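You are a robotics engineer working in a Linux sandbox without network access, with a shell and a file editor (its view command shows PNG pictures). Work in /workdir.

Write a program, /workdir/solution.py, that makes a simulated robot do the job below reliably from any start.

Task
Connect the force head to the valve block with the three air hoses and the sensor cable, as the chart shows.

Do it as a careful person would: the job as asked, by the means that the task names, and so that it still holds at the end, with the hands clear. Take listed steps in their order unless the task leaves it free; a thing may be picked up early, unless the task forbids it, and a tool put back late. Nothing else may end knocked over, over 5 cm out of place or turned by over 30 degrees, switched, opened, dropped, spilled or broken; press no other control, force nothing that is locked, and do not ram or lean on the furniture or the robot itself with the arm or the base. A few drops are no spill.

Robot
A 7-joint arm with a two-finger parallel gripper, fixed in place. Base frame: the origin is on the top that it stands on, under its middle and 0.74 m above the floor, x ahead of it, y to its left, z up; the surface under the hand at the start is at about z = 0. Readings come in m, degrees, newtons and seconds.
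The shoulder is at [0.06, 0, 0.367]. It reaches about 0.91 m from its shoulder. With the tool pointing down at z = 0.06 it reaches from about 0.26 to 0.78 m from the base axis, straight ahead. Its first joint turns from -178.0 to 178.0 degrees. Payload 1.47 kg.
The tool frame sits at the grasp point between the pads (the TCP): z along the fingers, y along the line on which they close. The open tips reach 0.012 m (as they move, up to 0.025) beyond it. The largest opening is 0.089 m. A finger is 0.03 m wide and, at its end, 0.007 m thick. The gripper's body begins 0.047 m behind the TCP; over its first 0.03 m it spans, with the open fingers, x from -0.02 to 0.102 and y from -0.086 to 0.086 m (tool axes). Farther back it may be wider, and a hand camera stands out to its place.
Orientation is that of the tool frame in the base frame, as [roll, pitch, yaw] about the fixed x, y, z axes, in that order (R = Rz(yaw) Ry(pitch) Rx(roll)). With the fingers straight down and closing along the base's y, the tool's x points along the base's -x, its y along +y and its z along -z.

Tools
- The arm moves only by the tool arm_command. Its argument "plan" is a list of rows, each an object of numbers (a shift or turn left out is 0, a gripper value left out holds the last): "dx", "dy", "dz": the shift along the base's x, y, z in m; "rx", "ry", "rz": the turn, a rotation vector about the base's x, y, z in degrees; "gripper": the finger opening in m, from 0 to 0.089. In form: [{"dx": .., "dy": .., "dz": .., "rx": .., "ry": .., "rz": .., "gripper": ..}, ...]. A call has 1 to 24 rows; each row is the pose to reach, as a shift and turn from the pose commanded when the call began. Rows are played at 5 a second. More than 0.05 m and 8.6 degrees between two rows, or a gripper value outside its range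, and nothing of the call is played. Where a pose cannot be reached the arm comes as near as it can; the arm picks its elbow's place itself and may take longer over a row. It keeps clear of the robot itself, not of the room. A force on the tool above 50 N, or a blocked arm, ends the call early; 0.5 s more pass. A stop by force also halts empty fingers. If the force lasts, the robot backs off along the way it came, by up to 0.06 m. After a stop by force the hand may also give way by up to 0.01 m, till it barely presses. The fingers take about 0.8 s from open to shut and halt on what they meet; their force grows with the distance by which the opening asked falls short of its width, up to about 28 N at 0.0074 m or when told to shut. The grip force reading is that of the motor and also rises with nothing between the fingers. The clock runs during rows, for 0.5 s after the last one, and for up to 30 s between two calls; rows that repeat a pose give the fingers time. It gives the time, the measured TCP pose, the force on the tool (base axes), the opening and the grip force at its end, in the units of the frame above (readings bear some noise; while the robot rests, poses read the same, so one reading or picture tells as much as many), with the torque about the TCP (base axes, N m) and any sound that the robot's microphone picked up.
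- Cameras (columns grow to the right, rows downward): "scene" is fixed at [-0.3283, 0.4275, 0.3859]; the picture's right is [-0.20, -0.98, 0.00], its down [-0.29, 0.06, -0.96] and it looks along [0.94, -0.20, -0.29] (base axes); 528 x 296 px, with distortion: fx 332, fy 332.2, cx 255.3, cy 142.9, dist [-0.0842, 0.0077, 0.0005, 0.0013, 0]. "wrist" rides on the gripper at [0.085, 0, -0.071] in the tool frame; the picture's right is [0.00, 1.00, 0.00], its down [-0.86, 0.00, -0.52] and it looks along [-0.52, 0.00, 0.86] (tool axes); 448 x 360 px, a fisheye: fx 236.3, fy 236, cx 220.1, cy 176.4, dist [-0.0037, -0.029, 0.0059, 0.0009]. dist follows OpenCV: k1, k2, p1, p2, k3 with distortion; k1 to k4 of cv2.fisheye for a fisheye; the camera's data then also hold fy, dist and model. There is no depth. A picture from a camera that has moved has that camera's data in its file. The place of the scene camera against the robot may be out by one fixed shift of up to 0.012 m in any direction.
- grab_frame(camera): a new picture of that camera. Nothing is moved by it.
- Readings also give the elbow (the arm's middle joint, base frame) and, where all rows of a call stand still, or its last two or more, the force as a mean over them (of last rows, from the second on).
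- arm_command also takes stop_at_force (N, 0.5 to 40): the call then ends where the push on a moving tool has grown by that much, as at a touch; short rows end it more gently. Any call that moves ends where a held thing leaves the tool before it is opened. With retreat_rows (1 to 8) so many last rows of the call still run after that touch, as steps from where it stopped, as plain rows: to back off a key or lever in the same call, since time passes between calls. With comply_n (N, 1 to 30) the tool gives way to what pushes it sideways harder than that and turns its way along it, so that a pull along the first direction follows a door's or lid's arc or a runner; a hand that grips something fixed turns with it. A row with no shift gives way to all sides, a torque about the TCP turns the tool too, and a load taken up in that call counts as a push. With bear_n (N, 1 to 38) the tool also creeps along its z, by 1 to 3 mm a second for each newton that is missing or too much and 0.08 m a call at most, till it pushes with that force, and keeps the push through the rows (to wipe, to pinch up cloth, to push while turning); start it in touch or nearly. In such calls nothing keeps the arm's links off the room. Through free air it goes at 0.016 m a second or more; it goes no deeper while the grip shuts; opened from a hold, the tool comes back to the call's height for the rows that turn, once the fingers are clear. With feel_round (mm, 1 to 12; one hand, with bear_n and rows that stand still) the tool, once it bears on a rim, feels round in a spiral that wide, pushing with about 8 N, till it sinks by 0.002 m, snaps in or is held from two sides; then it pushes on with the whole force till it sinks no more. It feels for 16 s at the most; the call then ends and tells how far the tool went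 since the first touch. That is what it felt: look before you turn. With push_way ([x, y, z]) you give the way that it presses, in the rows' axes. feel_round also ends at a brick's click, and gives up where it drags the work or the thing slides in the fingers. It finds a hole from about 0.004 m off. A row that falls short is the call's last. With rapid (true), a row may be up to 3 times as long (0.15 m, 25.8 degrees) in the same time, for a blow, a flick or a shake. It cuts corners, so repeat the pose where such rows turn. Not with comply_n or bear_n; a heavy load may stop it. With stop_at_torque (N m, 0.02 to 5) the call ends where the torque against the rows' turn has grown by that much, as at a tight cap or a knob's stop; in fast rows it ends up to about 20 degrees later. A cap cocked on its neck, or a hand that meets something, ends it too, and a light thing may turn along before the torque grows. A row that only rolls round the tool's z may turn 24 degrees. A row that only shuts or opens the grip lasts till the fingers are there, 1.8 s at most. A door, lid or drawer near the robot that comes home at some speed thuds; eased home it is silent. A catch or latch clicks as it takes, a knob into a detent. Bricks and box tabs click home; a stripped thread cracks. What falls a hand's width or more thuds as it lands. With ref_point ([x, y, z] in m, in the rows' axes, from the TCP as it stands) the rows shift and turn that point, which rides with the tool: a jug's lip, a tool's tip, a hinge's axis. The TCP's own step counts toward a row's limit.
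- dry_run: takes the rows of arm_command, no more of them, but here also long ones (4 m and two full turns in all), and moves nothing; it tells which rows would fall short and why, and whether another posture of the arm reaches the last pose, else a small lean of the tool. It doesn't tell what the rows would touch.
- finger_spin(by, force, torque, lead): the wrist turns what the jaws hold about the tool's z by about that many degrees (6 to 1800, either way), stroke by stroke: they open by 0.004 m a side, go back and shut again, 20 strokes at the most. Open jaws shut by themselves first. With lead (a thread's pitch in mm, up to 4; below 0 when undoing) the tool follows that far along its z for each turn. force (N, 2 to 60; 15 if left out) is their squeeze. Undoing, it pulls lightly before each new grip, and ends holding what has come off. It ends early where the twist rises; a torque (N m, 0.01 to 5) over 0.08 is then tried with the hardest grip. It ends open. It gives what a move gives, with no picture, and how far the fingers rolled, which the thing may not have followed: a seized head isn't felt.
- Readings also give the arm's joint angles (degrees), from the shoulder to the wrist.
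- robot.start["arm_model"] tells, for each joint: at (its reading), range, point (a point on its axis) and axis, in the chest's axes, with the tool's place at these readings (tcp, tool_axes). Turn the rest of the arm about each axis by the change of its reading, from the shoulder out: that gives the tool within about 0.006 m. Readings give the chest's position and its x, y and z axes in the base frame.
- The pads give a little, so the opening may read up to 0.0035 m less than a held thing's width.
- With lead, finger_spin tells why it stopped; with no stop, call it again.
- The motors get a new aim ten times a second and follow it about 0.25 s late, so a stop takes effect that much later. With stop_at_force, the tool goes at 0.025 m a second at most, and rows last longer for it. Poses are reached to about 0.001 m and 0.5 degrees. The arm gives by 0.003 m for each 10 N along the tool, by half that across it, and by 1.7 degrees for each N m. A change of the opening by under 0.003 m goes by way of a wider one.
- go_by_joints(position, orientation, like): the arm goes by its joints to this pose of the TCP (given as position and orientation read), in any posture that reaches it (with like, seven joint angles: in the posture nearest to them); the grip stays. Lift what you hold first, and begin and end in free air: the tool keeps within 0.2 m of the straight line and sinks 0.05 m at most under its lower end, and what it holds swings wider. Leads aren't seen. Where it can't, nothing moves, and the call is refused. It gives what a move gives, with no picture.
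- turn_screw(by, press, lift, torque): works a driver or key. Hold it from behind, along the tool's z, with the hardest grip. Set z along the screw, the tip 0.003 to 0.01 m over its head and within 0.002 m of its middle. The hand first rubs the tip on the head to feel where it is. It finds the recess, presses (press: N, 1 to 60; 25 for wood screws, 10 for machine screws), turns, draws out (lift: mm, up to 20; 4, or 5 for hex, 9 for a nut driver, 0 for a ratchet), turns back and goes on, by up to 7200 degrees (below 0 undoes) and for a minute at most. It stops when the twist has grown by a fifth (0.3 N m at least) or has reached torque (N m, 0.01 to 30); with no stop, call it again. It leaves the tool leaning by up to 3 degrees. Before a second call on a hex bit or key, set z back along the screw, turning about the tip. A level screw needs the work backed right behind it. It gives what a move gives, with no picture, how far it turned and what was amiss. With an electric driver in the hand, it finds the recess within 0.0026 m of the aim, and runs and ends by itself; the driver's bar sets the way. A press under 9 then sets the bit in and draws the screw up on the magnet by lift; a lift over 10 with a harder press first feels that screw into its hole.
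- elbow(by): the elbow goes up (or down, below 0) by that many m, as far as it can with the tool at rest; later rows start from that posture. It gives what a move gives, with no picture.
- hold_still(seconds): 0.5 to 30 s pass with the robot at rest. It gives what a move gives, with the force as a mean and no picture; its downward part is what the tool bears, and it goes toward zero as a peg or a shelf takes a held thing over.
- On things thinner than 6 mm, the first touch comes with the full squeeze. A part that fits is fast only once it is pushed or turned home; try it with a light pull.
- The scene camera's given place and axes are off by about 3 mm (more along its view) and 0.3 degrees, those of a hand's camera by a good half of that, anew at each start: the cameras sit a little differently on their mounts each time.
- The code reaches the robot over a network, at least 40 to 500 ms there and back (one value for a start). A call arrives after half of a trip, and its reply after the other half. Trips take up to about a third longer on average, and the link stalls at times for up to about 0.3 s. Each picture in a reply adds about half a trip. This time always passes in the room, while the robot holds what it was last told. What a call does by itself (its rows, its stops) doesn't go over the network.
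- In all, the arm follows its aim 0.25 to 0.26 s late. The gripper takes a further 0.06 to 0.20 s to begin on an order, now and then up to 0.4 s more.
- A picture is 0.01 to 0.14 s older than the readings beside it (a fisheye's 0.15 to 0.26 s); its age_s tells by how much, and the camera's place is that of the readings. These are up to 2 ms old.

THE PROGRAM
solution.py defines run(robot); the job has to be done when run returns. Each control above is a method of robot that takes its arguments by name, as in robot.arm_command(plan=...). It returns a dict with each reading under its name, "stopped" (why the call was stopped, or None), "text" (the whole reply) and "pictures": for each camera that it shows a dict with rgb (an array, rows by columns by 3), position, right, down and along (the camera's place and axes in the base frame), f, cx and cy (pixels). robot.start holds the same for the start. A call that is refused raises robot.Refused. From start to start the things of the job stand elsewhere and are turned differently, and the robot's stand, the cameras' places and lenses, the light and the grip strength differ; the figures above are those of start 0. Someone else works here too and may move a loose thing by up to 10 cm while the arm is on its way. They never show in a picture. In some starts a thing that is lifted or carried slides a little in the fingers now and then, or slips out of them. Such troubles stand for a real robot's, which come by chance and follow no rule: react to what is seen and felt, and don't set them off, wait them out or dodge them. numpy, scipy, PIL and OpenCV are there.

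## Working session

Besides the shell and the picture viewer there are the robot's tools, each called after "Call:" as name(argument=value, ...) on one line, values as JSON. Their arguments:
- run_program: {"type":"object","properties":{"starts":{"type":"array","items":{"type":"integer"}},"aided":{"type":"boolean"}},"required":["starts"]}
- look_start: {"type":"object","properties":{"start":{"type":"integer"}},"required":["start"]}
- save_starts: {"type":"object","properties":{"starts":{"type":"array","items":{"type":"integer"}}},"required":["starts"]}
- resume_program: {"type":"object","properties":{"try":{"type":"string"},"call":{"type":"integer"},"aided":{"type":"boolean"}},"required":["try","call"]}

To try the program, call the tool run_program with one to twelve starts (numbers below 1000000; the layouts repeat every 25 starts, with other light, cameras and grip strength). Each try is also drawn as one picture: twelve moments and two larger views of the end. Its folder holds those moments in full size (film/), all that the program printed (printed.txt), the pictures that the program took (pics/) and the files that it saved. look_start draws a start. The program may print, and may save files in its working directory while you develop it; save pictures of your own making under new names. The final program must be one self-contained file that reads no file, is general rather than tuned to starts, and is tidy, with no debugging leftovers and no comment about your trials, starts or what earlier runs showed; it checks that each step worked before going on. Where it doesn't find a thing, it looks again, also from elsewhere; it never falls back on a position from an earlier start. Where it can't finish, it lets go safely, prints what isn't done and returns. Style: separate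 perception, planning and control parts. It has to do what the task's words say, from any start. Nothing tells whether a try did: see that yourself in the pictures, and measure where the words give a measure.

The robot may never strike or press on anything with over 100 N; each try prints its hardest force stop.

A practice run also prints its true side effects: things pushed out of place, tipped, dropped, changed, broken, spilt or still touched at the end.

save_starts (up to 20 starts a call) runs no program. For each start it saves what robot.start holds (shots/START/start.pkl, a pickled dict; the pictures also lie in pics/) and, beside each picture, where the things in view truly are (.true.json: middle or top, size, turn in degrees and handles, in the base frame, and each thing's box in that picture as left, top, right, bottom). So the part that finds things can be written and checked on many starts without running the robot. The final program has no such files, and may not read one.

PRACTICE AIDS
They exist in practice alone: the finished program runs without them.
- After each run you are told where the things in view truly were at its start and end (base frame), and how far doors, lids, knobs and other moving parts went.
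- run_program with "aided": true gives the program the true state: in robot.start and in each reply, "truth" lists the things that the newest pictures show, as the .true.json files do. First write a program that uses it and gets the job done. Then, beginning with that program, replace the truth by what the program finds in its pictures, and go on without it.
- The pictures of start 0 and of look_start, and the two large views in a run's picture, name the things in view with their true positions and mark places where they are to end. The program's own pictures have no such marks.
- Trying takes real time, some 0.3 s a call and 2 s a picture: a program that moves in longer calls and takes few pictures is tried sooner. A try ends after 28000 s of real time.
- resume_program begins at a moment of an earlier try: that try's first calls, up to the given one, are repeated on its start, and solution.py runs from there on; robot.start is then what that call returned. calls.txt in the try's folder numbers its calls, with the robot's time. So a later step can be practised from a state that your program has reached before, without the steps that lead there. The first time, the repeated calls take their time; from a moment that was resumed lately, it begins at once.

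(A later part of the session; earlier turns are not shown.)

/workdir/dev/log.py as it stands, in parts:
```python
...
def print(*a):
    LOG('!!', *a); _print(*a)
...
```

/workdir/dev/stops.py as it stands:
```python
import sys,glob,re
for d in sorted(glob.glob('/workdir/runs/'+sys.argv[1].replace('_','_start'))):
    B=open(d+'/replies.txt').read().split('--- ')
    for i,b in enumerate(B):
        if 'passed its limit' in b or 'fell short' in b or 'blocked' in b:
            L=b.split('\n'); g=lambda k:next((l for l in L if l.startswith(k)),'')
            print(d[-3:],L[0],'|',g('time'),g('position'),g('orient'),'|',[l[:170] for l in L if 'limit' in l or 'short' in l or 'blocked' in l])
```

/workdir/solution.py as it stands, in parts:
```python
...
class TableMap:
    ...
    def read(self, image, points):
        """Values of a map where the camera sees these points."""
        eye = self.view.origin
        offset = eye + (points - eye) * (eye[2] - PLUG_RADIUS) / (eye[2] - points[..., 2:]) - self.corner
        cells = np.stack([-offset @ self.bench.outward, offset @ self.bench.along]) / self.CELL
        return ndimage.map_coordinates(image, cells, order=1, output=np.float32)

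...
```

```bash
cd /workdir && cp tmp/final_v14.py solution.py && cmp solution.py runs/058_start847/solution.py && echo same; grep -n -B8 -A10 '!! Trouble' runs/059_start847/log.txt; python dev/stops.py 059_847; python - <<'E'
B=open('/workdir/runs/059_start847/replies.txt').read().split('--- ')
import re
for b in B:
    m=re.search(r'time_s: ([\d.]+)',b)
    if m and 364<float(m.group(1))<392:
        L=b.split('\n'); print('>>',L[0]); print('   ',' | '.join(l[:150] for l in L[1:] if l.startswith(('time','position','wrist_force','width','stopped','heard','mean')) or 'stop' in l))
E
```

```text
same
90-t373 v38    option blue 2.10 0.40 [1.50] Plug([0.70 0.31 0.0075] h-9.1 s0.65) G(0.686 0.307 t7 h-9 st0.035 f-9 r30) None
91-t373 v38    option black 2.26 1.83 [0.60] Plug([0.66 0.30 0.0075] h-12.6 s0.69) G(0.587 0.307 t0 h-3 st0.101 f-3 r0) G(0.618 0.256 t0 h-9 st0.101 f-9 r0)
92-t373 v38 plan blue 1  G(0.686 0.307 t7 h-9 st0.035 f-9 r30) None
93-t379 v39 seen G(0.688 0.307 t7 h-10 st0.035 f-10 r30) 0.40 [20.60 52.90 10.50 69.10 -14.70 54.20 -136.30]
94-t385 v39 down -0.14 7.00 [-0.20 0.90 1.00]
95-t389 v40 astride -15.05 0 0.99
96-t396 v41 astride 0.14 0 0.73
97-t403 v41 grip [0.67 0.31 0.0280] 0.0212
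98:t403 v41 !! Trouble with the blue lead's plug on the far block: the fingers did not close on it alone.
99-t410 v42    option blue 2.45 1.80 [0.45] Plug([0.68 0.31 0.0075] h-12.0 s0.65) G(0.576 0.339 t0 h-16 st0.133 f-16 r0) G(0.626 0.263 t0 h-9 st0.133 f-9 r0)
100-t410 v42    option black 1.56 0.80 [0.60] Plug([0.64 0.31 0.0075] h-9.5 s0.66) G(0.630 0.308 t0 h-9 st0.035 f-9 r0)shallow G(0.674 0.257 t0 h-12 st0.035 f-12 r0)
101-t410 v42 plan black 1  G(0.630 0.308 t0 h-9 st0.035 f-9 r0)shallow G(0.674 0.257 t0 h-12 st0.035 f-12 r0)
102-t416 v43 seen G(0.632 0.308 t0 h-9 st0.035 f-9 r0)shallow 0.80 [17.90 47.30 14.80 78.90 -13.40 55.40 -134.80]
103-t422 v43 down 1.50 0.0000 [0.20 -0.50 0.40]
104-t424 v44 astride 2.60 0 0.81
105-t427 v44 grip [0.63 0.31 0.0337] 0.0141
106-t438 v44 carried True False 0.674 0.257 0.045 h-12 [-0.40 0.20 0.30] 0.0141 True
107-t446 v45    option blue 1.50 0.0000 [1.00] Plug([0.67 0.32 0.0075] h-11.9 s0.62) G(0.666 0.318 t0 h-12 st0.035 f-12 r0) None
108-t446 v45    option black -0.15 0.20 [0.0000] Plug([0.68 0.25 0.0075] h-12.2 s0.74) G(0.672 0.256 t0 h-12 st0.035 f-12 r-8) None
>> 0.547 0.083 0.075 h-91 None {'stop_at_force': 29}
    time_s: 364.9 | position: [0.5463, 0.1328, 0.0764] | wrist_force: [1.5, 0.7, 0.6] | width: 0.0148 | heard: snap | stopped in row 15: the force on the tool changed by as much as was asked; the commanded pose now lies on the row's line, as far along as the tool got
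>> 0.547 0.151 0.075 h-89 None {'stop_at_force': 7}
    time_s: 367.1 | position: [0.5466, 0.1331, 0.076] | wrist_force: [0.0, 0.1, 0.4] | width: 0.0148 | stopped in row 8: the force on the tool changed by as much as was asked; the commanded pose now lies on the row's line, as far along as the tool got
>> 0.547 0.133 0.075 h-90 0.024 {}
    time_s: 368.4 | position: [0.5463, 0.133, 0.0762] | wrist_force: [0.0, -0.4, 0.6] | mean force: [0.28, -0.25, 0.14] | width: 0.0238
>> 0.547 0.135 0.160 h-90 None {}
    time_s: 370.2 | position: [0.5471, 0.1352, 0.1621] | wrist_force: [-0.1, -0.2, -0.9] | width: 0.0238
>> 0.634 0.276 0.220 h-90 0.089 {}
    time_s: 372.6 | position: [0.6343, 0.2761, 0.2227] | wrist_force: [-0.3, 0.5, 0.2] | mean force: [0.09, 0.33, 0.02] | width: 0.0887
>> 0.683 0.307 0.150 h-9 0.024 {}
    time_s: 379.0 | position: [0.6825, 0.3073, 0.1522] | wrist_force: [-0.4, -0.7, 0.2] | mean force: [0.22, 0.09, -0.08] | width: 0.0238
>> 0.714 0.302 0.052 h-10 None {}
    time_s: 381.9 | position: [0.7142, 0.302, 0.0547] | wrist_force: [0.0, -0.3, 0.3] | width: 0.0238
>> 0.714 0.302 0.032 h-10 None {'stop_at_force': 5}
    time_s: 383.4 | position: [0.7139, 0.3025, 0.0342] | wrist_force: [0.9, -0.5, 1.0] | width: 0.0238
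>> 0.714 0.302 0.023 h-10 None {'stop_at_force': 3}
    time_s: 385.3 | position: [0.7135, 0.3021, 0.0265] | wrist_force: [-0.2, 0.9, 1.0] | width: 0.0238 | stopped in row 7: the force on the tool changed by as much as was asked; the commanded pose now lies on the row's line, as far along as the tool got
>> 0.714 0.302 0.028 h-10 None {}
    time_s: 386.3 | position: [0.7141, 0.3013, 0.0279] | wrist_force: [0.7, -1.2, -0.4] | width: 0.0238
>> 0.685 0.308 0.028 h-10 None {'stop_at_force': 8}
    time_s: 388.0 | position: [0.6846, 0.3072, 0.0277] | wrist_force: [-0.1, 0.7, -0.1] | width: 0.0238
>> 0.685 0.308 0.028 h-10 None {}
    time_s: 389.4 | position: [0.6847, 0.3073, 0.0277] | wrist_force: [-0.1, 0.5, 0.3] | mean force: [0.38, 0.24, -0.03] | width: 0.0238
```

```bash
cd /workdir && python - <<'E'
B=open('/workdir/runs/059_start847/replies.txt').read().split('--- ')
import re
for b in B:
    m=re.search(r'time_s: ([\d.]+)',b)
    if m and 389<float(m.group(1))<430:
        L=b.split('\n'); print('>>',L[0]); print('   ',' | '.join(l[:250] for l in L[1:] if not l.startswith(('chest','joint','elbow','torque','orient'))))
E
cat > tmp/probe.py <<'E'
def run(robot):
    print(robot.start["text"])
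E
grep -n "PARTING_OPENING\|PLUG_OPENING =" src/*.py
```

```text
>> 0.685 0.308 0.028 h-10 None {}
    time_s: 389.4 | position: [0.6847, 0.3073, 0.0277] | wrist_force: [-0.1, 0.5, 0.3] | mean force: [0.38, 0.24, -0.03] | width: 0.0238 | finger_force: 0.1 | 
>> 0.685 0.308 0.028 h-10 0.04 {}
    time_s: 392.1 | position: [0.6846, 0.3076, 0.0277] | wrist_force: [-0.8, -0.6, 0.9] | mean force: [0.19, 0.06, -0.04] | width: 0.0396 | finger_force: 0.1 | 
>> 0.685 0.308 0.028 h-10 0.024 {}
    time_s: 393.7 | position: [0.6846, 0.3076, 0.0277] | wrist_force: [0.0, 0.4, -0.7] | mean force: [0.18, -0.26, -0.01] | width: 0.0236 | finger_force: 0.2 | 
>> 0.670 0.310 0.028 h-10 None {'stop_at_force': 8}
    time_s: 395.0 | position: [0.6706, 0.3094, 0.0283] | wrist_force: [0.5, -0.8, -0.1] | width: 0.0236 | finger_force: 0.0 | 
>> 0.670 0.310 0.028 h-10 None {}
    time_s: 396.4 | position: [0.6698, 0.3097, 0.0281] | wrist_force: [0.7, 0.4, 0.3] | mean force: [0.36, -0.13, 0.32] | width: 0.0236 | finger_force: 0.0 | 
>> 0.670 0.310 0.028 h-10 0.0 {}
    time_s: 403.3 | position: [0.6699, 0.3097, 0.028] | wrist_force: [-0.5, -0.5, -0.5] | mean force: [0.04, 0.05, -0.16] | width: 0.0212 | finger_force: 28.0 | 
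>> 0.670 0.310 0.028 h-10 0.024 {}
    time_s: 404.5 | position: [0.6699, 0.3097, 0.0281] | wrist_force: [0.9, -0.7, 0.3] | mean force: [0.06, 0.02, 0.13] | width: 0.024 | finger_force: 0.0 | 
>> 0.670 0.310 0.160 h-10 None {}
    time_s: 406.6 | position: [0.6679, 0.31, 0.1594] | wrist_force: [0.0, -0.2, -0.5] | width: 0.024 | finger_force: 0.2 | 
>> 0.634 0.276 0.220 h-90 0.089 {}
    time_s: 410.2 | position: [0.6344, 0.2757, 0.2208] | wrist_force: [1.0, 0.2, 0.7] | mean force: [0.14, -0.01, -0.03] | width: 0.0888 | finger_force: 0.1 | 
>> 0.630 0.308 0.150 h-9 0.024 {}
    time_s: 415.8 | position: [0.6301, 0.3086, 0.1498] | wrist_force: [-0.6, -0.2, 0.5] | mean force: [-0.22, 0.18, -0.18] | width: 0.0239 | finger_force: 0.1 | 
>> 0.632 0.308 0.056 h-9 None {}
    time_s: 418.9 | position: [0.6314, 0.3092, 0.0563] | wrist_force: [0.0, 0.2, -1.6] | width: 0.0239 | finger_force: 0.1 | 
>> 0.632 0.308 0.036 h-9 None {'stop_at_force': 5}
    time_s: 420.5 | position: [0.6318, 0.308, 0.0361] | wrist_force: [-0.4, 0.0, 0.3] | width: 0.0239 | finger_force: 0.0 | 
>> 0.632 0.308 0.031 h-9 None {'stop_at_force': 3}
    time_s: 421.8 | position: [0.6328, 0.3076, 0.0322] | wrist_force: [0.2, -0.5, 0.4] | width: 0.0236 | finger_force: 0.1 | 
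>> 0.632 0.308 0.033 h-9 None {}
    time_s: 422.8 | position: [0.6315, 0.3071, 0.0334] | wrist_force: [-0.7, 0.8, -0.4] | width: 0.0239 | finger_force: 0.1 | 
>> 0.632 0.308 0.033 h-9 None {}
    time_s: 424.1 | position: [0.6316, 0.3072, 0.0335] | wrist_force: [-1.0, 0.7, 0.0] | mean force: [0.04, 0.15, 0.29] | width: 0.0239 | finger_force: 0.0 | 
>> 0.635 0.307 0.033 h-9 None {'stop_at_force': 8}
    time_s: 425.8 | position: [0.6338, 0.3073, 0.0334] | wrist_force: [-0.4, 0.9, 0.9] | width: 0.0239 | finger_force: 0.1 | 
>> 0.635 0.307 0.033 h-9 0.0 {}
    time_s: 427.3 | position: [0.6346, 0.3068, 0.0337] | wrist_force: [0.9, 0.6, 0.1] | mean force: [-0.22, 0.09, 0.54] | width: 0.0141 | finger_force: 27.8 | 
src/30_planning.py:16:PLUG_OPENING, HOSE_OPENING, PARTING_OPENING = 0.024, 0.018, 0.04
src/50_job.py:156:            if slide < -0.01 and can_take(self.bench, arm.pose, PARTING_OPENING, -0.004):
src/50_job.py:157:                arm.grip(PARTING_OPENING)
```

```bash
cd /workdir && cp tmp/probe.py solution.py
```

```text
(no output)
```

Call:
resume_program(try="058_start847", call=234)

```text
start 847: the program ran to its end; ended at 475 s after 0 calls; force stops 1, the hardest at 50 N; side effects: al black hose a is still touched; picture: runs/060_start847/film.png
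truly, at the start (base frame, m): red air hose middle [0.448, 0.357, 0.004]; red coupling middle [0.705, 0.371, 0.007], turned 88.0 degrees; red coupling middle [0.19, 0.342, 0.007], turned 88.0 degrees; blue air hose middle [0.522, 0.311, 0.004]; blue coupling middle [0.779, 0.289, 0.007], turned 80.0 degrees; blue coupling middle [0.265, 0.329, 0.007], turned 82.0 degrees; yellow sensor cable middle [0.513, 0.199, 0.003]; yellow connector middle [0.763, 0.145, 0.007], turned 85.0 degrees; yellow connector middle [0.262, 0.254, 0.007], turned 86.0 degrees; black air hose middle [0.551, 0.205, 0.005]; black coupling middle [0.808, 0.215, 0.007], turned 74.0 degrees; black coupling middle [0.294, 0.194, 0.007], turned 81.0 degrees
truly, at the end (base frame, m): red air hose middle [0.477, 0.241, 0.027]; red coupling middle [0.589, 0.118, 0.055], turned -155.0 degrees; red coupling middle [0.361, 0.117, 0.055], turned 45.0 degrees; blue air hose middle [0.447, 0.289, 0.018]; blue coupling middle [0.679, 0.315, 0.007], turned -100.0 degrees; blue coupling middle [0.319, 0.117, 0.055], turned 135.0 degrees; yellow sensor cable middle [0.471, 0.249, 0.03]; yellow connector middle [0.547, 0.117, 0.055], turned 180.0 degrees; yellow connector middle [0.403, 0.117, 0.055], turned 38.0 degrees; black air hose middle [0.452, 0.219, 0.041]; black coupling middle [0.63, 0.118, 0.057], turned 100.0 degrees; black coupling middle [0.277, 0.117, 0.055], turned 138.0 degrees
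time_s: 475.0
position: [0.6301, 0.1235, 0.0745]
orientation: [179.3, -1.0, 91.7]
wrist_force: [1.5, 0.3, -0.6]
torque: [-0.14, 0.0, -0.02]
width: 0.0148
finger_force: 27.1
joint angles: [4.5, 42.8, 8.2, 100.8, -7.9, 36.1, -74.7]
elbow: [0.2942, 0.0254, 0.545]
joints allow a turn about the tool's z of: [290.0, -130.0]
chest position: [-0.0, -0.0001, 0.367]
chest axes: [[1.0, 0.0, 0.0], [0.0, 1.0, 0.0], [0.0, 0.0, 1.0]]
heard: snap
stops so far: 1, the hardest at 50 N
stopped in row 18: the force on the tool changed by as much as was asked; the commanded pose now lies on the row's line, as far along as the tool got
```

```bash
cd /workdir && cp tmp/final_v14.py solution.py && cmp solution.py runs/058_start847/solution.py && echo restored
```

```text
restored
```

```bash
cd /workdir && grep -c "stops so far" runs/*/replies.txt 2>/dev/null | grep -v ':0' | tail -12; python - <<'E'
import glob,re
for f in sorted(glob.glob('/workdir/runs/*/replies.txt')):
    B=open(f).read().split('--- ')
    idx=[i for i,b in enumerate(B) if 'stops so far' in b]
    if idx:
        b=B[idx[0]]; L=b.split('\n')
        print(f[14:26],len(idx),'of',len(B)-idx[0],L[0],'|',' | '.join(l[:110] for l in L[1:] if l.startswith(('stop','heard','position'))))
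E
```

```text
runs/012_start115/replies.txt:7
runs/012_start123/replies.txt:52
runs/017_start200/replies.txt:22
runs/017_start209/replies.txt:4
runs/017_start210/replies.txt:84
runs/017_start211/replies.txt:35
runs/017_start218/replies.txt:22
runs/017_start223/replies.txt:25
runs/022_start418/replies.txt:30
runs/024_start503/replies.txt:162
runs/031_start602/replies.txt:277
runs/049_start726/replies.txt:175
011_start0/r 6 of 6 P(0.2765 0.1383 0.071 h-90.0) None {'bear_n': 25, 'feel_round': 6, 'push_way': [-0.0012764683861807532, -0.9999991853138976, 0.0]} | position: [0.276, 0.1252, 0.076] | stops so far: 1 | stopped in row 3: the arm was blocked (arm near the robot's body); the commanded pose is now the measured one
011_start15/ 5 of 5 P(0.2769 0.1378 0.072 h-90.5) None {'bear_n': 25, 'feel_round': 6, 'push_way': [0.00017444193420599143, -0.9999999847850056, 0.0]} | position: [0.277, 0.1227, 0.073] | heard: snap | stops so far: 1, the hardest at 50 N | stopped in row 3: the force on the tool passed its limit at 50 N (the readings are from after the stop); the c
012_start108 92 of 92 0.220 0.286 0.110 h-135 None {} | position: [0.2611, 0.2859, 0.1112] | heard: pop | stops so far: 1, the hardest at 70 N | stopped in row 13: the force on the tool passed its limit at 70 N (the readings are from after the stop); the 
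012_start109 31 of 31 0.364 0.321 0.110 h-7 None {} | position: [0.4292, 0.2772, 0.1086] | stops so far: 1, the hardest at 60 N | stopped in row 15: the force on the tool passed its limit at 60 N (the readings are from after the stop); the 
012_start110 38 of 38 0.277 0.141 0.073 h-89 None {'bear_n': 25, 'feel_round': 6, 'push_way': [0.00020477413306110615, -0.999999979033777, 0.0]} | position: [0.2764, 0.129, 0.0763] | stops so far: 1, the hardest at 50 N | stopped in row 3: the force on the tool passed its limit at 50 N (the readings are from after the stop); the c
012_start111 70 of 70 0.267 0.289 0.110 h49 None {} | position: [0.3441, 0.3058, 0.1173] | stops so far: 1, the hardest at 56 N | stopped in row 13: the force on the tool passed its limit at 56 N (the readings are from after the stop); the 
012_start115 7 of 7 0.208 0.339 0.110 h-11 None {} | position: [0.4209, 0.2674, 0.111] | stops so far: 1, the hardest at 59 N | stopped in row 16: the force on the tool passed its limit at 59 N (the readings are from after the stop); the 
012_start123 52 of 52 0.314 0.330 0.110 h27 None {} | position: [0.4263, 0.2646, 0.1111] | stops so far: 1, the hardest at 61 N | stopped in row 12: the force on the tool passed its limit at 61 N (the readings are from after the stop); the 
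017_start200 22 of 22 0.632 0.101 0.160 h-90 None {} | position: [0.6227, 0.1237, 0.09] | stops so far: 1, the hardest at 50 N | stopped in row 3: the force on the tool passed its limit at 50 N (the readings are from after the stop); the c
017_start209 4 of 4 0.588 0.099 0.160 h-90 None {} | position: [0.583, 0.1236, 0.0898] | stops so far: 1, the hardest at 50 N | stopped in row 3: the force on the tool passed its limit at 50 N (the readings are from after the stop); the c
017_start210 84 of 84 0.631 0.103 0.073 h-90 0.024 {} | position: [0.6278, 0.126, 0.0768] | stops so far: 1, the hardest at 50 N | stopped in row 1: the force on the tool passed its limit at 50 N (the readings are from after the stop); the c
017_start211 35 of 35 0.586 0.307 0.160 h-45 None {} | position: [0.5719, 0.3177, 0.1004] | stops so far: 1, the hardest at 50 N | stopped in row 4: the force on the tool passed its limit at 50 N (the readings are from after the stop); the c
017_start218 22 of 22 0.632 0.101 0.160 h-90 None {} | position: [0.6234, 0.1234, 0.0983] | stops so far: 1, the hardest at 50 N | stopped in row 4: the force on the tool passed its limit at 50 N (the readings are from after the stop); the c
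017_start223 25 of 25 0.632 0.103 0.160 h-90 None {} | position: [0.6235, 0.1214, 0.1034] | stops so far: 1, the hardest at 50 N | stopped in row 4: the force on the tool passed its limit at 50 N (the readings are from after the stop); the c
022_start418 30 of 30 0.547 0.091 0.077 h-88 None {'stop_at_force': 29} | position: [0.5454, 0.1278, 0.0766] | stops so far: 1, the hardest at 50 N | stopped in row 19: the force on the tool passed its limit at 50 N (the readings are from after the stop); the 
024_start503 162 of 162 0.319 0.122 0.160 h-89 None {} | position: [0.3173, 0.1213, 0.084] | stops so far: 1, the hardest at 50 N | stopped in row 2: the force on the tool passed its limit at 50 N (the readings are from after the stop); the c
031_start602 277 of 277 0.276 0.142 0.058 h-89 None {} | position: [0.2785, 0.1417, 0.0583] | stops so far: 1, the hardest at 50 N | stopped in row 5: the force on the tool passed its limit at 50 N (the readings are from after the stop); the c
049_start726 175 of 175 0.403 0.122 0.160 h-90 None {} | position: [0.4039, 0.1203, 0.1027] | stops so far: 1, the hardest at 50 N | stopped in row 3: the force on the tool passed its limit at 50 N (the readings are from after the stop); the c
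```

Call:
run_program(starts=[908,910,914,906,918,921,911,922,902,917,924,949])

```text
start 908: the program ran to its end; ended at 887 s after 384 calls; force stops 0; side effects: none; picture: runs/061_start908/film.png
truly, at the start (base frame, m): red air hose middle [0.365, 0.435, 0.004]; red coupling middle [0.571, 0.59, 0.007], turned 123.0 degrees; red coupling middle [0.159, 0.28, 0.007], turned 123.0 degrees; blue air hose middle [0.399, 0.383, 0.004]; blue coupling middle [0.613, 0.527, 0.008], turned 42.0 degrees; blue coupling middle [0.187, 0.236, 0.007], turned 115.0 degrees; yellow sensor cable middle [0.415, 0.263, 0.003]; yellow connector middle [0.552, 0.481, 0.013], turned 106.0 degrees; yellow connector middle [0.28, 0.043, 0.007], turned 146.0 degrees; black air hose middle [0.45, 0.296, 0.005]; black coupling middle [0.635, 0.476, 0.007], turned 124.0 degrees; black coupling middle [0.267, 0.115, 0.007], turned 140.0 degrees
truly, at the end (base frame, m): red air hose middle [0.376, 0.295, 0.034]; red coupling middle [0.546, 0.287, 0.055], turned -143.0 degrees; red coupling middle [0.384, 0.126, 0.055], turned 53.0 degrees; blue air hose middle [0.411, 0.28, 0.039]; blue coupling middle [0.604, 0.347, 0.054], turned 38.0 degrees; blue coupling middle [0.355, 0.097, 0.055], turned 135.0 degrees; yellow sensor cable middle [0.375, 0.282, 0.026]; yellow connector middle [0.516, 0.258, 0.054], turned 46.0 degrees; yellow connector middle [0.414, 0.156, 0.055], turned -134.0 degrees; black air hose middle [0.382, 0.262, 0.031]; black coupling middle [0.575, 0.317, 0.055], turned -142.0 degrees; black coupling middle [0.325, 0.067, 0.055], turned 94.0 degrees
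Trouble with the black lead's plug on the far block: the plug did not come to lie between the fingers.
Trouble with the black lead's plug on the far block: the plug did not go into its socket.
Done: all four leads are connected as the chart shows.

start 910: the program ran to its end; ended at 970 s after 372 calls; force stops 0; side effects: none; picture: runs/061_start910/film.png
truly, at the start (base frame, m): red air hose middle [0.557, 0.308, 0.004]; red coupling middle [0.815, 0.325, 0.007], turned 90.0 degrees; red coupling middle [0.3, 0.292, 0.007], turned 89.0 degrees; blue air hose middle [0.382, 0.239, 0.004]; blue coupling middle [0.639, 0.228, 0.008], turned 174.0 degrees; blue coupling middle [0.124, 0.239, 0.007], turned 85.0 degrees; yellow sensor cable middle [0.552, 0.228, 0.003]; yellow connector middle [0.804, 0.284, 0.007], turned 97.0 degrees; yellow connector middle [0.3, 0.174, 0.007], turned 95.0 degrees; black air hose middle [0.415, 0.131, 0.004]; black coupling middle [0.672, 0.152, 0.007], turned 90.0 degrees; black coupling middle [0.157, 0.11, 0.007], turned 90.0 degrees
truly, at the end (base frame, m): red air hose middle [0.491, 0.241, 0.033]; red coupling middle [0.589, 0.118, 0.055], turned 41.0 degrees; red coupling middle [0.361, 0.117, 0.055], turned 55.0 degrees; blue air hose middle [0.492, 0.217, 0.034]; blue coupling middle [0.672, 0.117, 0.055], turned -178.0 degrees; blue coupling middle [0.32, 0.119, 0.055], turned 166.0 degrees; yellow sensor cable middle [0.498, 0.245, 0.031]; yellow connector middle [0.547, 0.117, 0.055], turned 154.0 degrees; yellow connector middle [0.403, 0.117, 0.055], turned 36.0 degrees; black air hose middle [0.46, 0.218, 0.038]; black coupling middle [0.631, 0.117, 0.055], turned 180.0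 degrees; black coupling middle [0.277, 0.117, 0.055], turned 179.0 degrees
Trouble with the yellow lead's plug on the far block: the lead caught on something.
Trouble with the yellow lead's plug on the far block: the lead caught on something.
Done: all four leads are connected as the chart shows.

start 914: the program ran to its end; ended at 819 s after 310 calls; force stops 0; side effects: none; picture: runs/061_start914/film.png
truly, at the start (base frame, m): red air hose middle [0.398, 0.332, 0.004]; red coupling middle [0.654, 0.37, 0.007], turned 95.0 degrees; red coupling middle [0.143, 0.294, 0.007], turned 94.0 degrees; blue air hose middle [0.353, 0.191, 0.005]; blue coupling middle [0.606, 0.142, 0.008], turned 164.0 degrees; blue coupling middle [0.097, 0.229, 0.007], turned 72.0 degrees; yellow sensor cable middle [0.563, 0.166, 0.003]; yellow connector middle [0.821, 0.182, 0.007], turned 94.0 degrees; yellow connector middle [0.306, 0.147, 0.007], turned 94.0 degrees; black air hose middle [0.556, 0.282, 0.004]; black coupling middle [0.814, 0.277, 0.007], turned 85.0 degrees; black coupling middle [0.298, 0.286, 0.007], turned 85.0 degrees
truly, at the end (base frame, m): red air hose middle [0.473, 0.243, 0.034]; red coupling middle [0.589, 0.117, 0.055], turned 174.0 degrees; red coupling middle [0.361, 0.117, 0.055], turned 68.0 degrees; blue air hose middle [0.495, 0.216, 0.034]; blue coupling middle [0.673, 0.117, 0.055], turned 177.0 degrees; blue coupling middle [0.319, 0.117, 0.055], turned 61.0 degrees; yellow sensor cable middle [0.475, 0.25, 0.03]; yellow connector middle [0.547, 0.117, 0.055], turned 173.0 degrees; yellow connector middle [0.403, 0.117, 0.055], turned -175.0 degrees; black air hose middle [0.453, 0.219, 0.045]; black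 coupling middle [0.63, 0.117, 0.055], turned 122.0 degrees; black coupling middle [0.277, 0.117, 0.055], turned 84.0 degrees
Done: all four leads are connected as the chart shows.

start 906: the program ran to its end; ended at 547 s after 268 calls; force stops 0; side effects: none; picture: runs/061_start906/film.png
truly, at the start (base frame, m): red air hose middle [0.441, 0.364, 0.004]; red coupling middle [0.698, 0.344, 0.007], turned 82.0 degrees; red coupling middle [0.184, 0.384, 0.007], turned 81.0 degrees; blue air hose middle [0.465, 0.286, 0.004]; blue coupling middle [0.722, 0.304, 0.007], turned 90.0 degrees; blue coupling middle [0.207, 0.268, 0.007], turned 89.0 degrees; yellow sensor cable middle [0.469, 0.145, 0.003]; yellow connector middle [0.726, 0.129, 0.007], turned 85.0 degrees; yellow connector middle [0.211, 0.162, 0.007], turned 85.0 degrees; black air hose middle [0.567, 0.241, 0.004]; black coupling middle [0.821, 0.28, 0.007], turned 95.0 degrees; black coupling middle [0.311, 0.201, 0.007], turned 94.0 degrees
truly, at the end (base frame, m): red air hose middle [0.475, 0.243, 0.033]; red coupling middle [0.589, 0.117, 0.055], turned 120.0 degrees; red coupling middle [0.361, 0.117, 0.055], turned 55.0 degrees; blue air hose middle [0.497, 0.216, 0.035]; blue coupling middle [0.673, 0.117, 0.055], turned 109.0 degrees; blue coupling middle [0.319, 0.117, 0.055], turned 63.0 degrees; yellow sensor cable middle [0.475, 0.249, 0.028]; yellow connector middle [0.547, 0.117, 0.055], turned 125.0 degrees; yellow connector middle [0.403, 0.117, 0.055], turned -63.0 degrees; black air hose middle [0.453, 0.216, 0.031]; black coupling middle [0.63, 0.117, 0.055], turned -179.0 degrees; black coupling middle [0.278, 0.117, 0.055], turned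 119.0 degrees
Done: all four leads are connected as the chart shows.

start 918: the program ran to its end; ended at 680 s after 280 calls; force stops 0; side effects: none; picture: runs/061_start918/film.png
truly, at the start (base frame, m): red air hose middle [0.4, 0.282, 0.005]; red coupling middle [0.654, 0.24, 0.008], turned 171.0 degrees; red coupling middle [0.144, 0.318, 0.007], turned 77.0 degrees; blue air hose middle [0.441, 0.333, 0.004]; blue coupling middle [0.698, 0.308, 0.007], turned 81.0 degrees; blue coupling middle [0.184, 0.357, 0.007], turned 80.0 degrees; yellow sensor cable middle [0.581, 0.238, 0.006]; yellow connector middle [0.821, 0.251, 0.007], turned 81.0 degrees; black air hose middle [0.427, 0.185, 0.004]; black coupling middle [0.681, 0.143, 0.007], turned 73.0 degrees; black coupling middle [0.172, 0.229, 0.007], turned 74.0 degrees
truly, at the end (base frame, m): red air hose middle [0.474, 0.242, 0.03]; red coupling middle [0.589, 0.117, 0.055], turned -179.0 degrees; red coupling middle [0.361, 0.117, 0.055], turned 76.0 degrees; blue air hose middle [0.496, 0.218, 0.044]; blue coupling middle [0.673, 0.117, 0.055], turned 90.0 degrees; blue coupling middle [0.319, 0.117, 0.055], turned 133.0 degrees; yellow sensor cable middle [0.471, 0.249, 0.028]; yellow connector middle [0.547, 0.117, 0.055], turned 2.0 degrees; yellow connector middle [0.403, 0.117, 0.055], turned 0.0 degrees; black air hose middle [0.454, 0.216, 0.032]; black coupling middle [0.63, 0.117, 0.055], turned 149.0 degrees; black coupling middle [0.277, 0.117, 0.055], turned 78.0 degrees
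Trouble with the yellow lead's plug on the near block: the fingers came down on something.
Trouble with the red lead's plug on the far block: it cannot be taken where it was seen.
Done: all four leads are connected as the chart shows.

start 921: the program ran to its end; ended at 700 s after 300 calls; force stops 0; side effects: none; picture: runs/061_start921/film.png
truly, at the start (base frame, m): red air hose middle [0.47, 0.361, 0.004]; red coupling middle [0.728, 0.355, 0.007], turned 85.0 degrees; red coupling middle [0.212, 0.367, 0.007], turned 84.0 degrees; blue air hose middle [0.565, 0.295, 0.004]; blue coupling middle [0.822, 0.281, 0.007], turned 84.0 degrees; blue coupling middle [0.307, 0.307, 0.007], turned 82.0 degrees; yellow sensor cable middle [0.546, 0.161, 0.003]; yellow connector middle [0.803, 0.172, 0.007], turned 89.0 degrees; yellow connector middle [0.288, 0.155, 0.007], turned 91.0 degrees; black air hose middle [0.463, 0.19, 0.005]; black coupling middle [0.716, 0.141, 0.008], turned 165.0 degrees; black coupling middle [0.207, 0.228, 0.007], turned 75.0 degrees
truly, at the end (base frame, m): red air hose middle [0.475, 0.242, 0.031]; red coupling middle [0.589, 0.117, 0.055], turned 0.0 degrees; red coupling middle [0.361, 0.117, 0.055], turned 60.0 degrees; blue air hose middle [0.497, 0.219, 0.044]; blue coupling middle [0.673, 0.117, 0.055], turned 84.0 degrees; blue coupling middle [0.319, 0.117, 0.055], turned 18.0 degrees; yellow sensor cable middle [0.476, 0.249, 0.029]; yellow connector middle [0.547, 0.117, 0.055], turned 179.0 degrees; yellow connector middle [0.403, 0.117, 0.055], turned 61.0 degrees; black air hose middle [0.455, 0.216, 0.031]; black coupling middle [0.63, 0.117, 0.055], turned -178.0 degrees; black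 coupling middle [0.277, 0.117, 0.055], turned 175.0 degrees
Trouble with the yellow lead's plug on the far block: the lead caught on something.
Done: all four leads are connected as the chart shows.

start 911: the program ran to its end; ended at 624 s after 296 calls; force stops 0; side effects: none; picture: runs/061_start911/film.png
truly, at the start (base frame, m): red air hose middle [0.457, 0.361, 0.005]; red coupling middle [0.626, 0.556, 0.007], turned 132.0 degrees; red coupling middle [0.277, 0.178, 0.007], turned -21.0 degrees; blue air hose middle [0.42, 0.363, 0.004]; blue coupling middle [0.639, 0.499, 0.007], turned 121.0 degrees; blue coupling middle [0.207, 0.219, 0.007], turned 127.0 degrees; yellow sensor cable middle [0.546, 0.305, 0.003]; yellow connector middle [0.729, 0.488, 0.007], turned 133.0 degrees; yellow connector middle [0.364, 0.124, 0.007], turned 133.0 degrees; black air hose middle [0.41, 0.266, 0.006]; black coupling middle [0.54, 0.487, 0.009], turned -115.0 degrees; black coupling middle [0.256, 0.059, 0.007], turned 137.0 degrees
truly, at the end (base frame, m): red air hose middle [0.377, 0.296, 0.031]; red coupling middle [0.546, 0.287, 0.055], turned -125.0 degrees; red coupling middle [0.385, 0.126, 0.055], turned 136.0 degrees; blue air hose middle [0.409, 0.293, 0.044]; blue coupling middle [0.605, 0.346, 0.055], turned -46.0 degrees; blue coupling middle [0.355, 0.097, 0.055], turned 40.0 degrees; yellow sensor cable middle [0.388, 0.31, 0.026]; yellow connector middle [0.516, 0.258, 0.055], turned -135.0 degrees; yellow connector middle [0.414, 0.156, 0.055], turned 136.0 degrees; black air hose middle [0.379, 0.264, 0.038]; black coupling middle [0.575, 0.317, 0.055], turned -135.0 degrees; black coupling middle [0.325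, 0.067, 0.055], turned -135.0 degrees
Done: all four leads are connected as the chart shows.

start 922: the program ran to its end; ended at 571 s after 248 calls; force stops 0; side effects: none; picture: runs/061_start922/film.png
truly, at the start (base frame, m): red air hose middle [0.448, 0.357, 0.004]; red coupling middle [0.705, 0.371, 0.007], turned 88.0 degrees; red coupling middle [0.19, 0.342, 0.007], turned 88.0 degrees; blue air hose middle [0.522, 0.311, 0.004]; blue coupling middle [0.779, 0.289, 0.007], turned 80.0 degrees; blue coupling middle [0.265, 0.329, 0.007], turned 82.0 degrees; yellow sensor cable middle [0.513, 0.199, 0.003]; yellow connector middle [0.763, 0.145, 0.007], turned 85.0 degrees; yellow connector middle [0.262, 0.254, 0.007], turned 86.0 degrees; black air hose middle [0.551, 0.205, 0.005]; black coupling middle [0.808, 0.215, 0.007], turned 74.0 degrees; black coupling middle [0.294, 0.194, 0.007], turned 81.0 degrees
truly, at the end (base frame, m): red air hose middle [0.477, 0.241, 0.026]; red coupling middle [0.589, 0.118, 0.055], turned -175.0 degrees; red coupling middle [0.361, 0.117, 0.055], turned 48.0 degrees; blue air hose middle [0.5, 0.22, 0.041]; blue coupling middle [0.672, 0.117, 0.055], turned 171.0 degrees; blue coupling middle [0.319, 0.117, 0.055], turned 136.0 degrees; yellow sensor cable middle [0.511, 0.223, 0.039]; yellow connector middle [0.547, 0.118, 0.055], turned 179.0 degrees; yellow connector middle [0.403, 0.117, 0.055], turned 112.0 degrees; black air hose middle [0.453, 0.218, 0.038]; black coupling middle [0.63, 0.118, 0.055], turned 170.0 degrees; black coupling middle [0.277, 0.117, 0.055], turned 69.0 degrees
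Done: all four leads are connected as the chart shows.

start 902: the program ran to its end; ended at 492 s after 241 calls; force stops 0; side effects: none; picture: runs/061_start902/film.png
truly, at the start (base frame, m): red air hose middle [0.556, 0.331, 0.004]; red coupling middle [0.813, 0.306, 0.007], turned 82.0 degrees; red coupling middle [0.299, 0.352, 0.007], turned 88.0 degrees; blue air hose middle [0.535, 0.322, 0.005]; blue coupling middle [0.791, 0.353, 0.007], turned 104.0 degrees; blue coupling middle [0.279, 0.299, 0.007], turned 83.0 degrees; yellow sensor cable middle [0.406, 0.247, 0.003]; yellow connector middle [0.664, 0.242, 0.007], turned 87.0 degrees; yellow connector middle [0.148, 0.254, 0.007], turned 87.0 degrees; black air hose middle [0.499, 0.191, 0.004]; black coupling middle [0.753, 0.235, 0.007], turned 96.0 degrees; black coupling middle [0.245, 0.147, 0.007], turned 95.0 degrees
truly, at the end (base frame, m): red air hose middle [0.475, 0.244, 0.037]; red coupling middle [0.589, 0.117, 0.055], turned 17.0 degrees; red coupling middle [0.361, 0.117, 0.055], turned 48.0 degrees; blue air hose middle [0.497, 0.219, 0.042]; blue coupling middle [0.673, 0.117, 0.055], turned -48.0 degrees; blue coupling middle [0.319, 0.117, 0.055], turned 67.0 degrees; yellow sensor cable middle [0.469, 0.249, 0.033]; yellow connector middle [0.547, 0.117, 0.055], turned -179.0 degrees; yellow connector middle [0.403, 0.117, 0.055], turned 103.0 degrees; black air hose middle [0.454, 0.218, 0.035]; black coupling middle [0.63, 0.117, 0.055], turned -178.0 degrees; black coupling middle [0.277, 0.117, 0.055], turned 179.0 degrees
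Done: all four leads are connected as the chart shows.

start 917: the program ran to its end; ended at 608 s after 289 calls; force stops 0; side effects: none; picture: runs/061_start917/film.png
truly, at the start (base frame, m): red air hose middle [0.386, 0.227, 0.004]; red coupling middle [0.644, 0.227, 0.007], turned 88.0 degrees; red coupling middle [0.129, 0.225, 0.007], turned 89.0 degrees; blue air hose middle [0.552, 0.297, 0.004]; blue coupling middle [0.804, 0.349, 0.007], turned 99.0 degrees; blue coupling middle [0.296, 0.271, 0.007], turned 82.0 degrees; yellow sensor cable middle [0.574, 0.183, 0.003]; yellow connector middle [0.828, 0.227, 0.007], turned 95.0 degrees; yellow connector middle [0.32, 0.148, 0.007], turned 98.0 degrees; black air hose middle [0.488, 0.199, 0.005]; black coupling middle [0.739, 0.168, 0.008], turned 161.0 degrees; black coupling middle [0.237, 0.156, 0.007], turned 105.0 degrees
truly, at the end (base frame, m): red air hose middle [0.475, 0.241, 0.027]; red coupling middle [0.589, 0.117, 0.055], turned -179.0 degrees; red coupling middle [0.361, 0.117, 0.055], turned 79.0 degrees; blue air hose middle [0.496, 0.218, 0.04]; blue coupling middle [0.673, 0.117, 0.055], turned 139.0 degrees; blue coupling middle [0.319, 0.117, 0.055], turned 59.0 degrees; yellow sensor cable middle [0.472, 0.251, 0.035]; yellow connector middle [0.547, 0.117, 0.055], turned 1.0 degrees; yellow connector middle [0.403, 0.117, 0.055], turned 0.0 degrees; black air hose middle [0.453, 0.215, 0.032]; black coupling middle [0.63, 0.117, 0.055], turned 2.0 degrees; black coupling middle [0.277, 0.117, 0.055], turned 0.0 degrees
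Trouble with the black lead's plug on the far block: a move was stopped: stopped in row 10: the held thing left the tool; the commanded pose is now the measured one.
Done: all four leads are connected as the chart shows.

start 924: the program ran to its end; ended at 597 s after 260 calls; force stops 0; side effects: none; picture: runs/061_start924/film.png
truly, at the start (base frame, m): red air hose middle [0.378, 0.348, 0.004]; red coupling middle [0.635, 0.365, 0.007], turned 90.0 degrees; red coupling middle [0.12, 0.331, 0.007], turned 89.0 degrees; blue air hose middle [0.372, 0.229, 0.004]; blue coupling middle [0.629, 0.239, 0.007], turned 89.0 degrees; blue coupling middle [0.114, 0.219, 0.007], turned 88.0 degrees; yellow sensor cable middle [0.583, 0.26, 0.003]; yellow connector middle [0.326, 0.282, 0.007], turned 83.0 degrees; black air hose middle [0.469, 0.177, 0.004]; black coupling middle [0.726, 0.204, 0.007], turned 92.0 degrees; black coupling middle [0.212, 0.151, 0.007], turned 92.0 degrees
truly, at the end (base frame, m): red air hose middle [0.474, 0.243, 0.032]; red coupling middle [0.589, 0.117, 0.055], turned -179.0 degrees; red coupling middle [0.361, 0.117, 0.055], turned 121.0 degrees; blue air hose middle [0.496, 0.215, 0.032]; blue coupling middle [0.673, 0.117, 0.055], turned -176.0 degrees; blue coupling middle [0.319, 0.117, 0.055], turned 60.0 degrees; yellow sensor cable middle [0.471, 0.249, 0.03]; yellow connector middle [0.547, 0.117, 0.055], turned -180.0 degrees; yellow connector middle [0.403, 0.117, 0.055], turned 116.0 degrees; black air hose middle [0.453, 0.216, 0.036]; black coupling middle [0.63, 0.118, 0.055], turned 2.0 degrees; black coupling middle [0.277, 0.117, 0.055], turned 0.0 degrees
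Done: all four leads are connected as the chart shows.

start 949: the program ran to its end; ended at 628 s after 293 calls; force stops 0; side effects: none; picture: runs/061_start949/film.png
truly, at the start (base frame, m): red air hose middle [0.378, 0.348, 0.004]; red coupling middle [0.635, 0.365, 0.007], turned 90.0 degrees; red coupling middle [0.12, 0.331, 0.007], turned 89.0 degrees; blue air hose middle [0.372, 0.229, 0.004]; blue coupling middle [0.629, 0.239, 0.007], turned 89.0 degrees; blue coupling middle [0.114, 0.219, 0.007], turned 88.0 degrees; yellow sensor cable middle [0.583, 0.26, 0.003]; yellow connector middle [0.841, 0.238, 0.007], turned 83.0 degrees; yellow connector middle [0.326, 0.282, 0.007], turned 83.0 degrees; black air hose middle [0.469, 0.177, 0.004]; black coupling middle [0.726, 0.204, 0.007], turned 92.0 degrees; black coupling middle [0.212, 0.151, 0.007], turned 92.0 degrees
truly, at the end (base frame, m): red air hose middle [0.474, 0.243, 0.033]; red coupling middle [0.589, 0.117, 0.055], turned 176.0 degrees; red coupling middle [0.361, 0.117, 0.055], turned 61.0 degrees; blue air hose middle [0.496, 0.216, 0.033]; blue coupling middle [0.673, 0.117, 0.055], turned 81.0 degrees; blue coupling middle [0.319, 0.117, 0.055], turned 82.0 degrees; yellow sensor cable middle [0.474, 0.249, 0.027]; yellow connector middle [0.547, 0.117, 0.055], turned 163.0 degrees; yellow connector middle [0.403, 0.117, 0.055], turned 74.0 degrees; black air hose middle [0.453, 0.217, 0.034]; black coupling middle [0.63, 0.117, 0.055], turned -26.0 degrees; black coupling middle [0.277, 0.117, 0.055], turned 41.0 degrees
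Trouble with the black lead's plug on the far block: a move was stopped: stopped in row 7: the held thing left the tool; the commanded pose is now the measured one.
Trouble with the black lead's plug on the far block: the lead slipped out.
Done: all four leads are connected as the chart shows.
```

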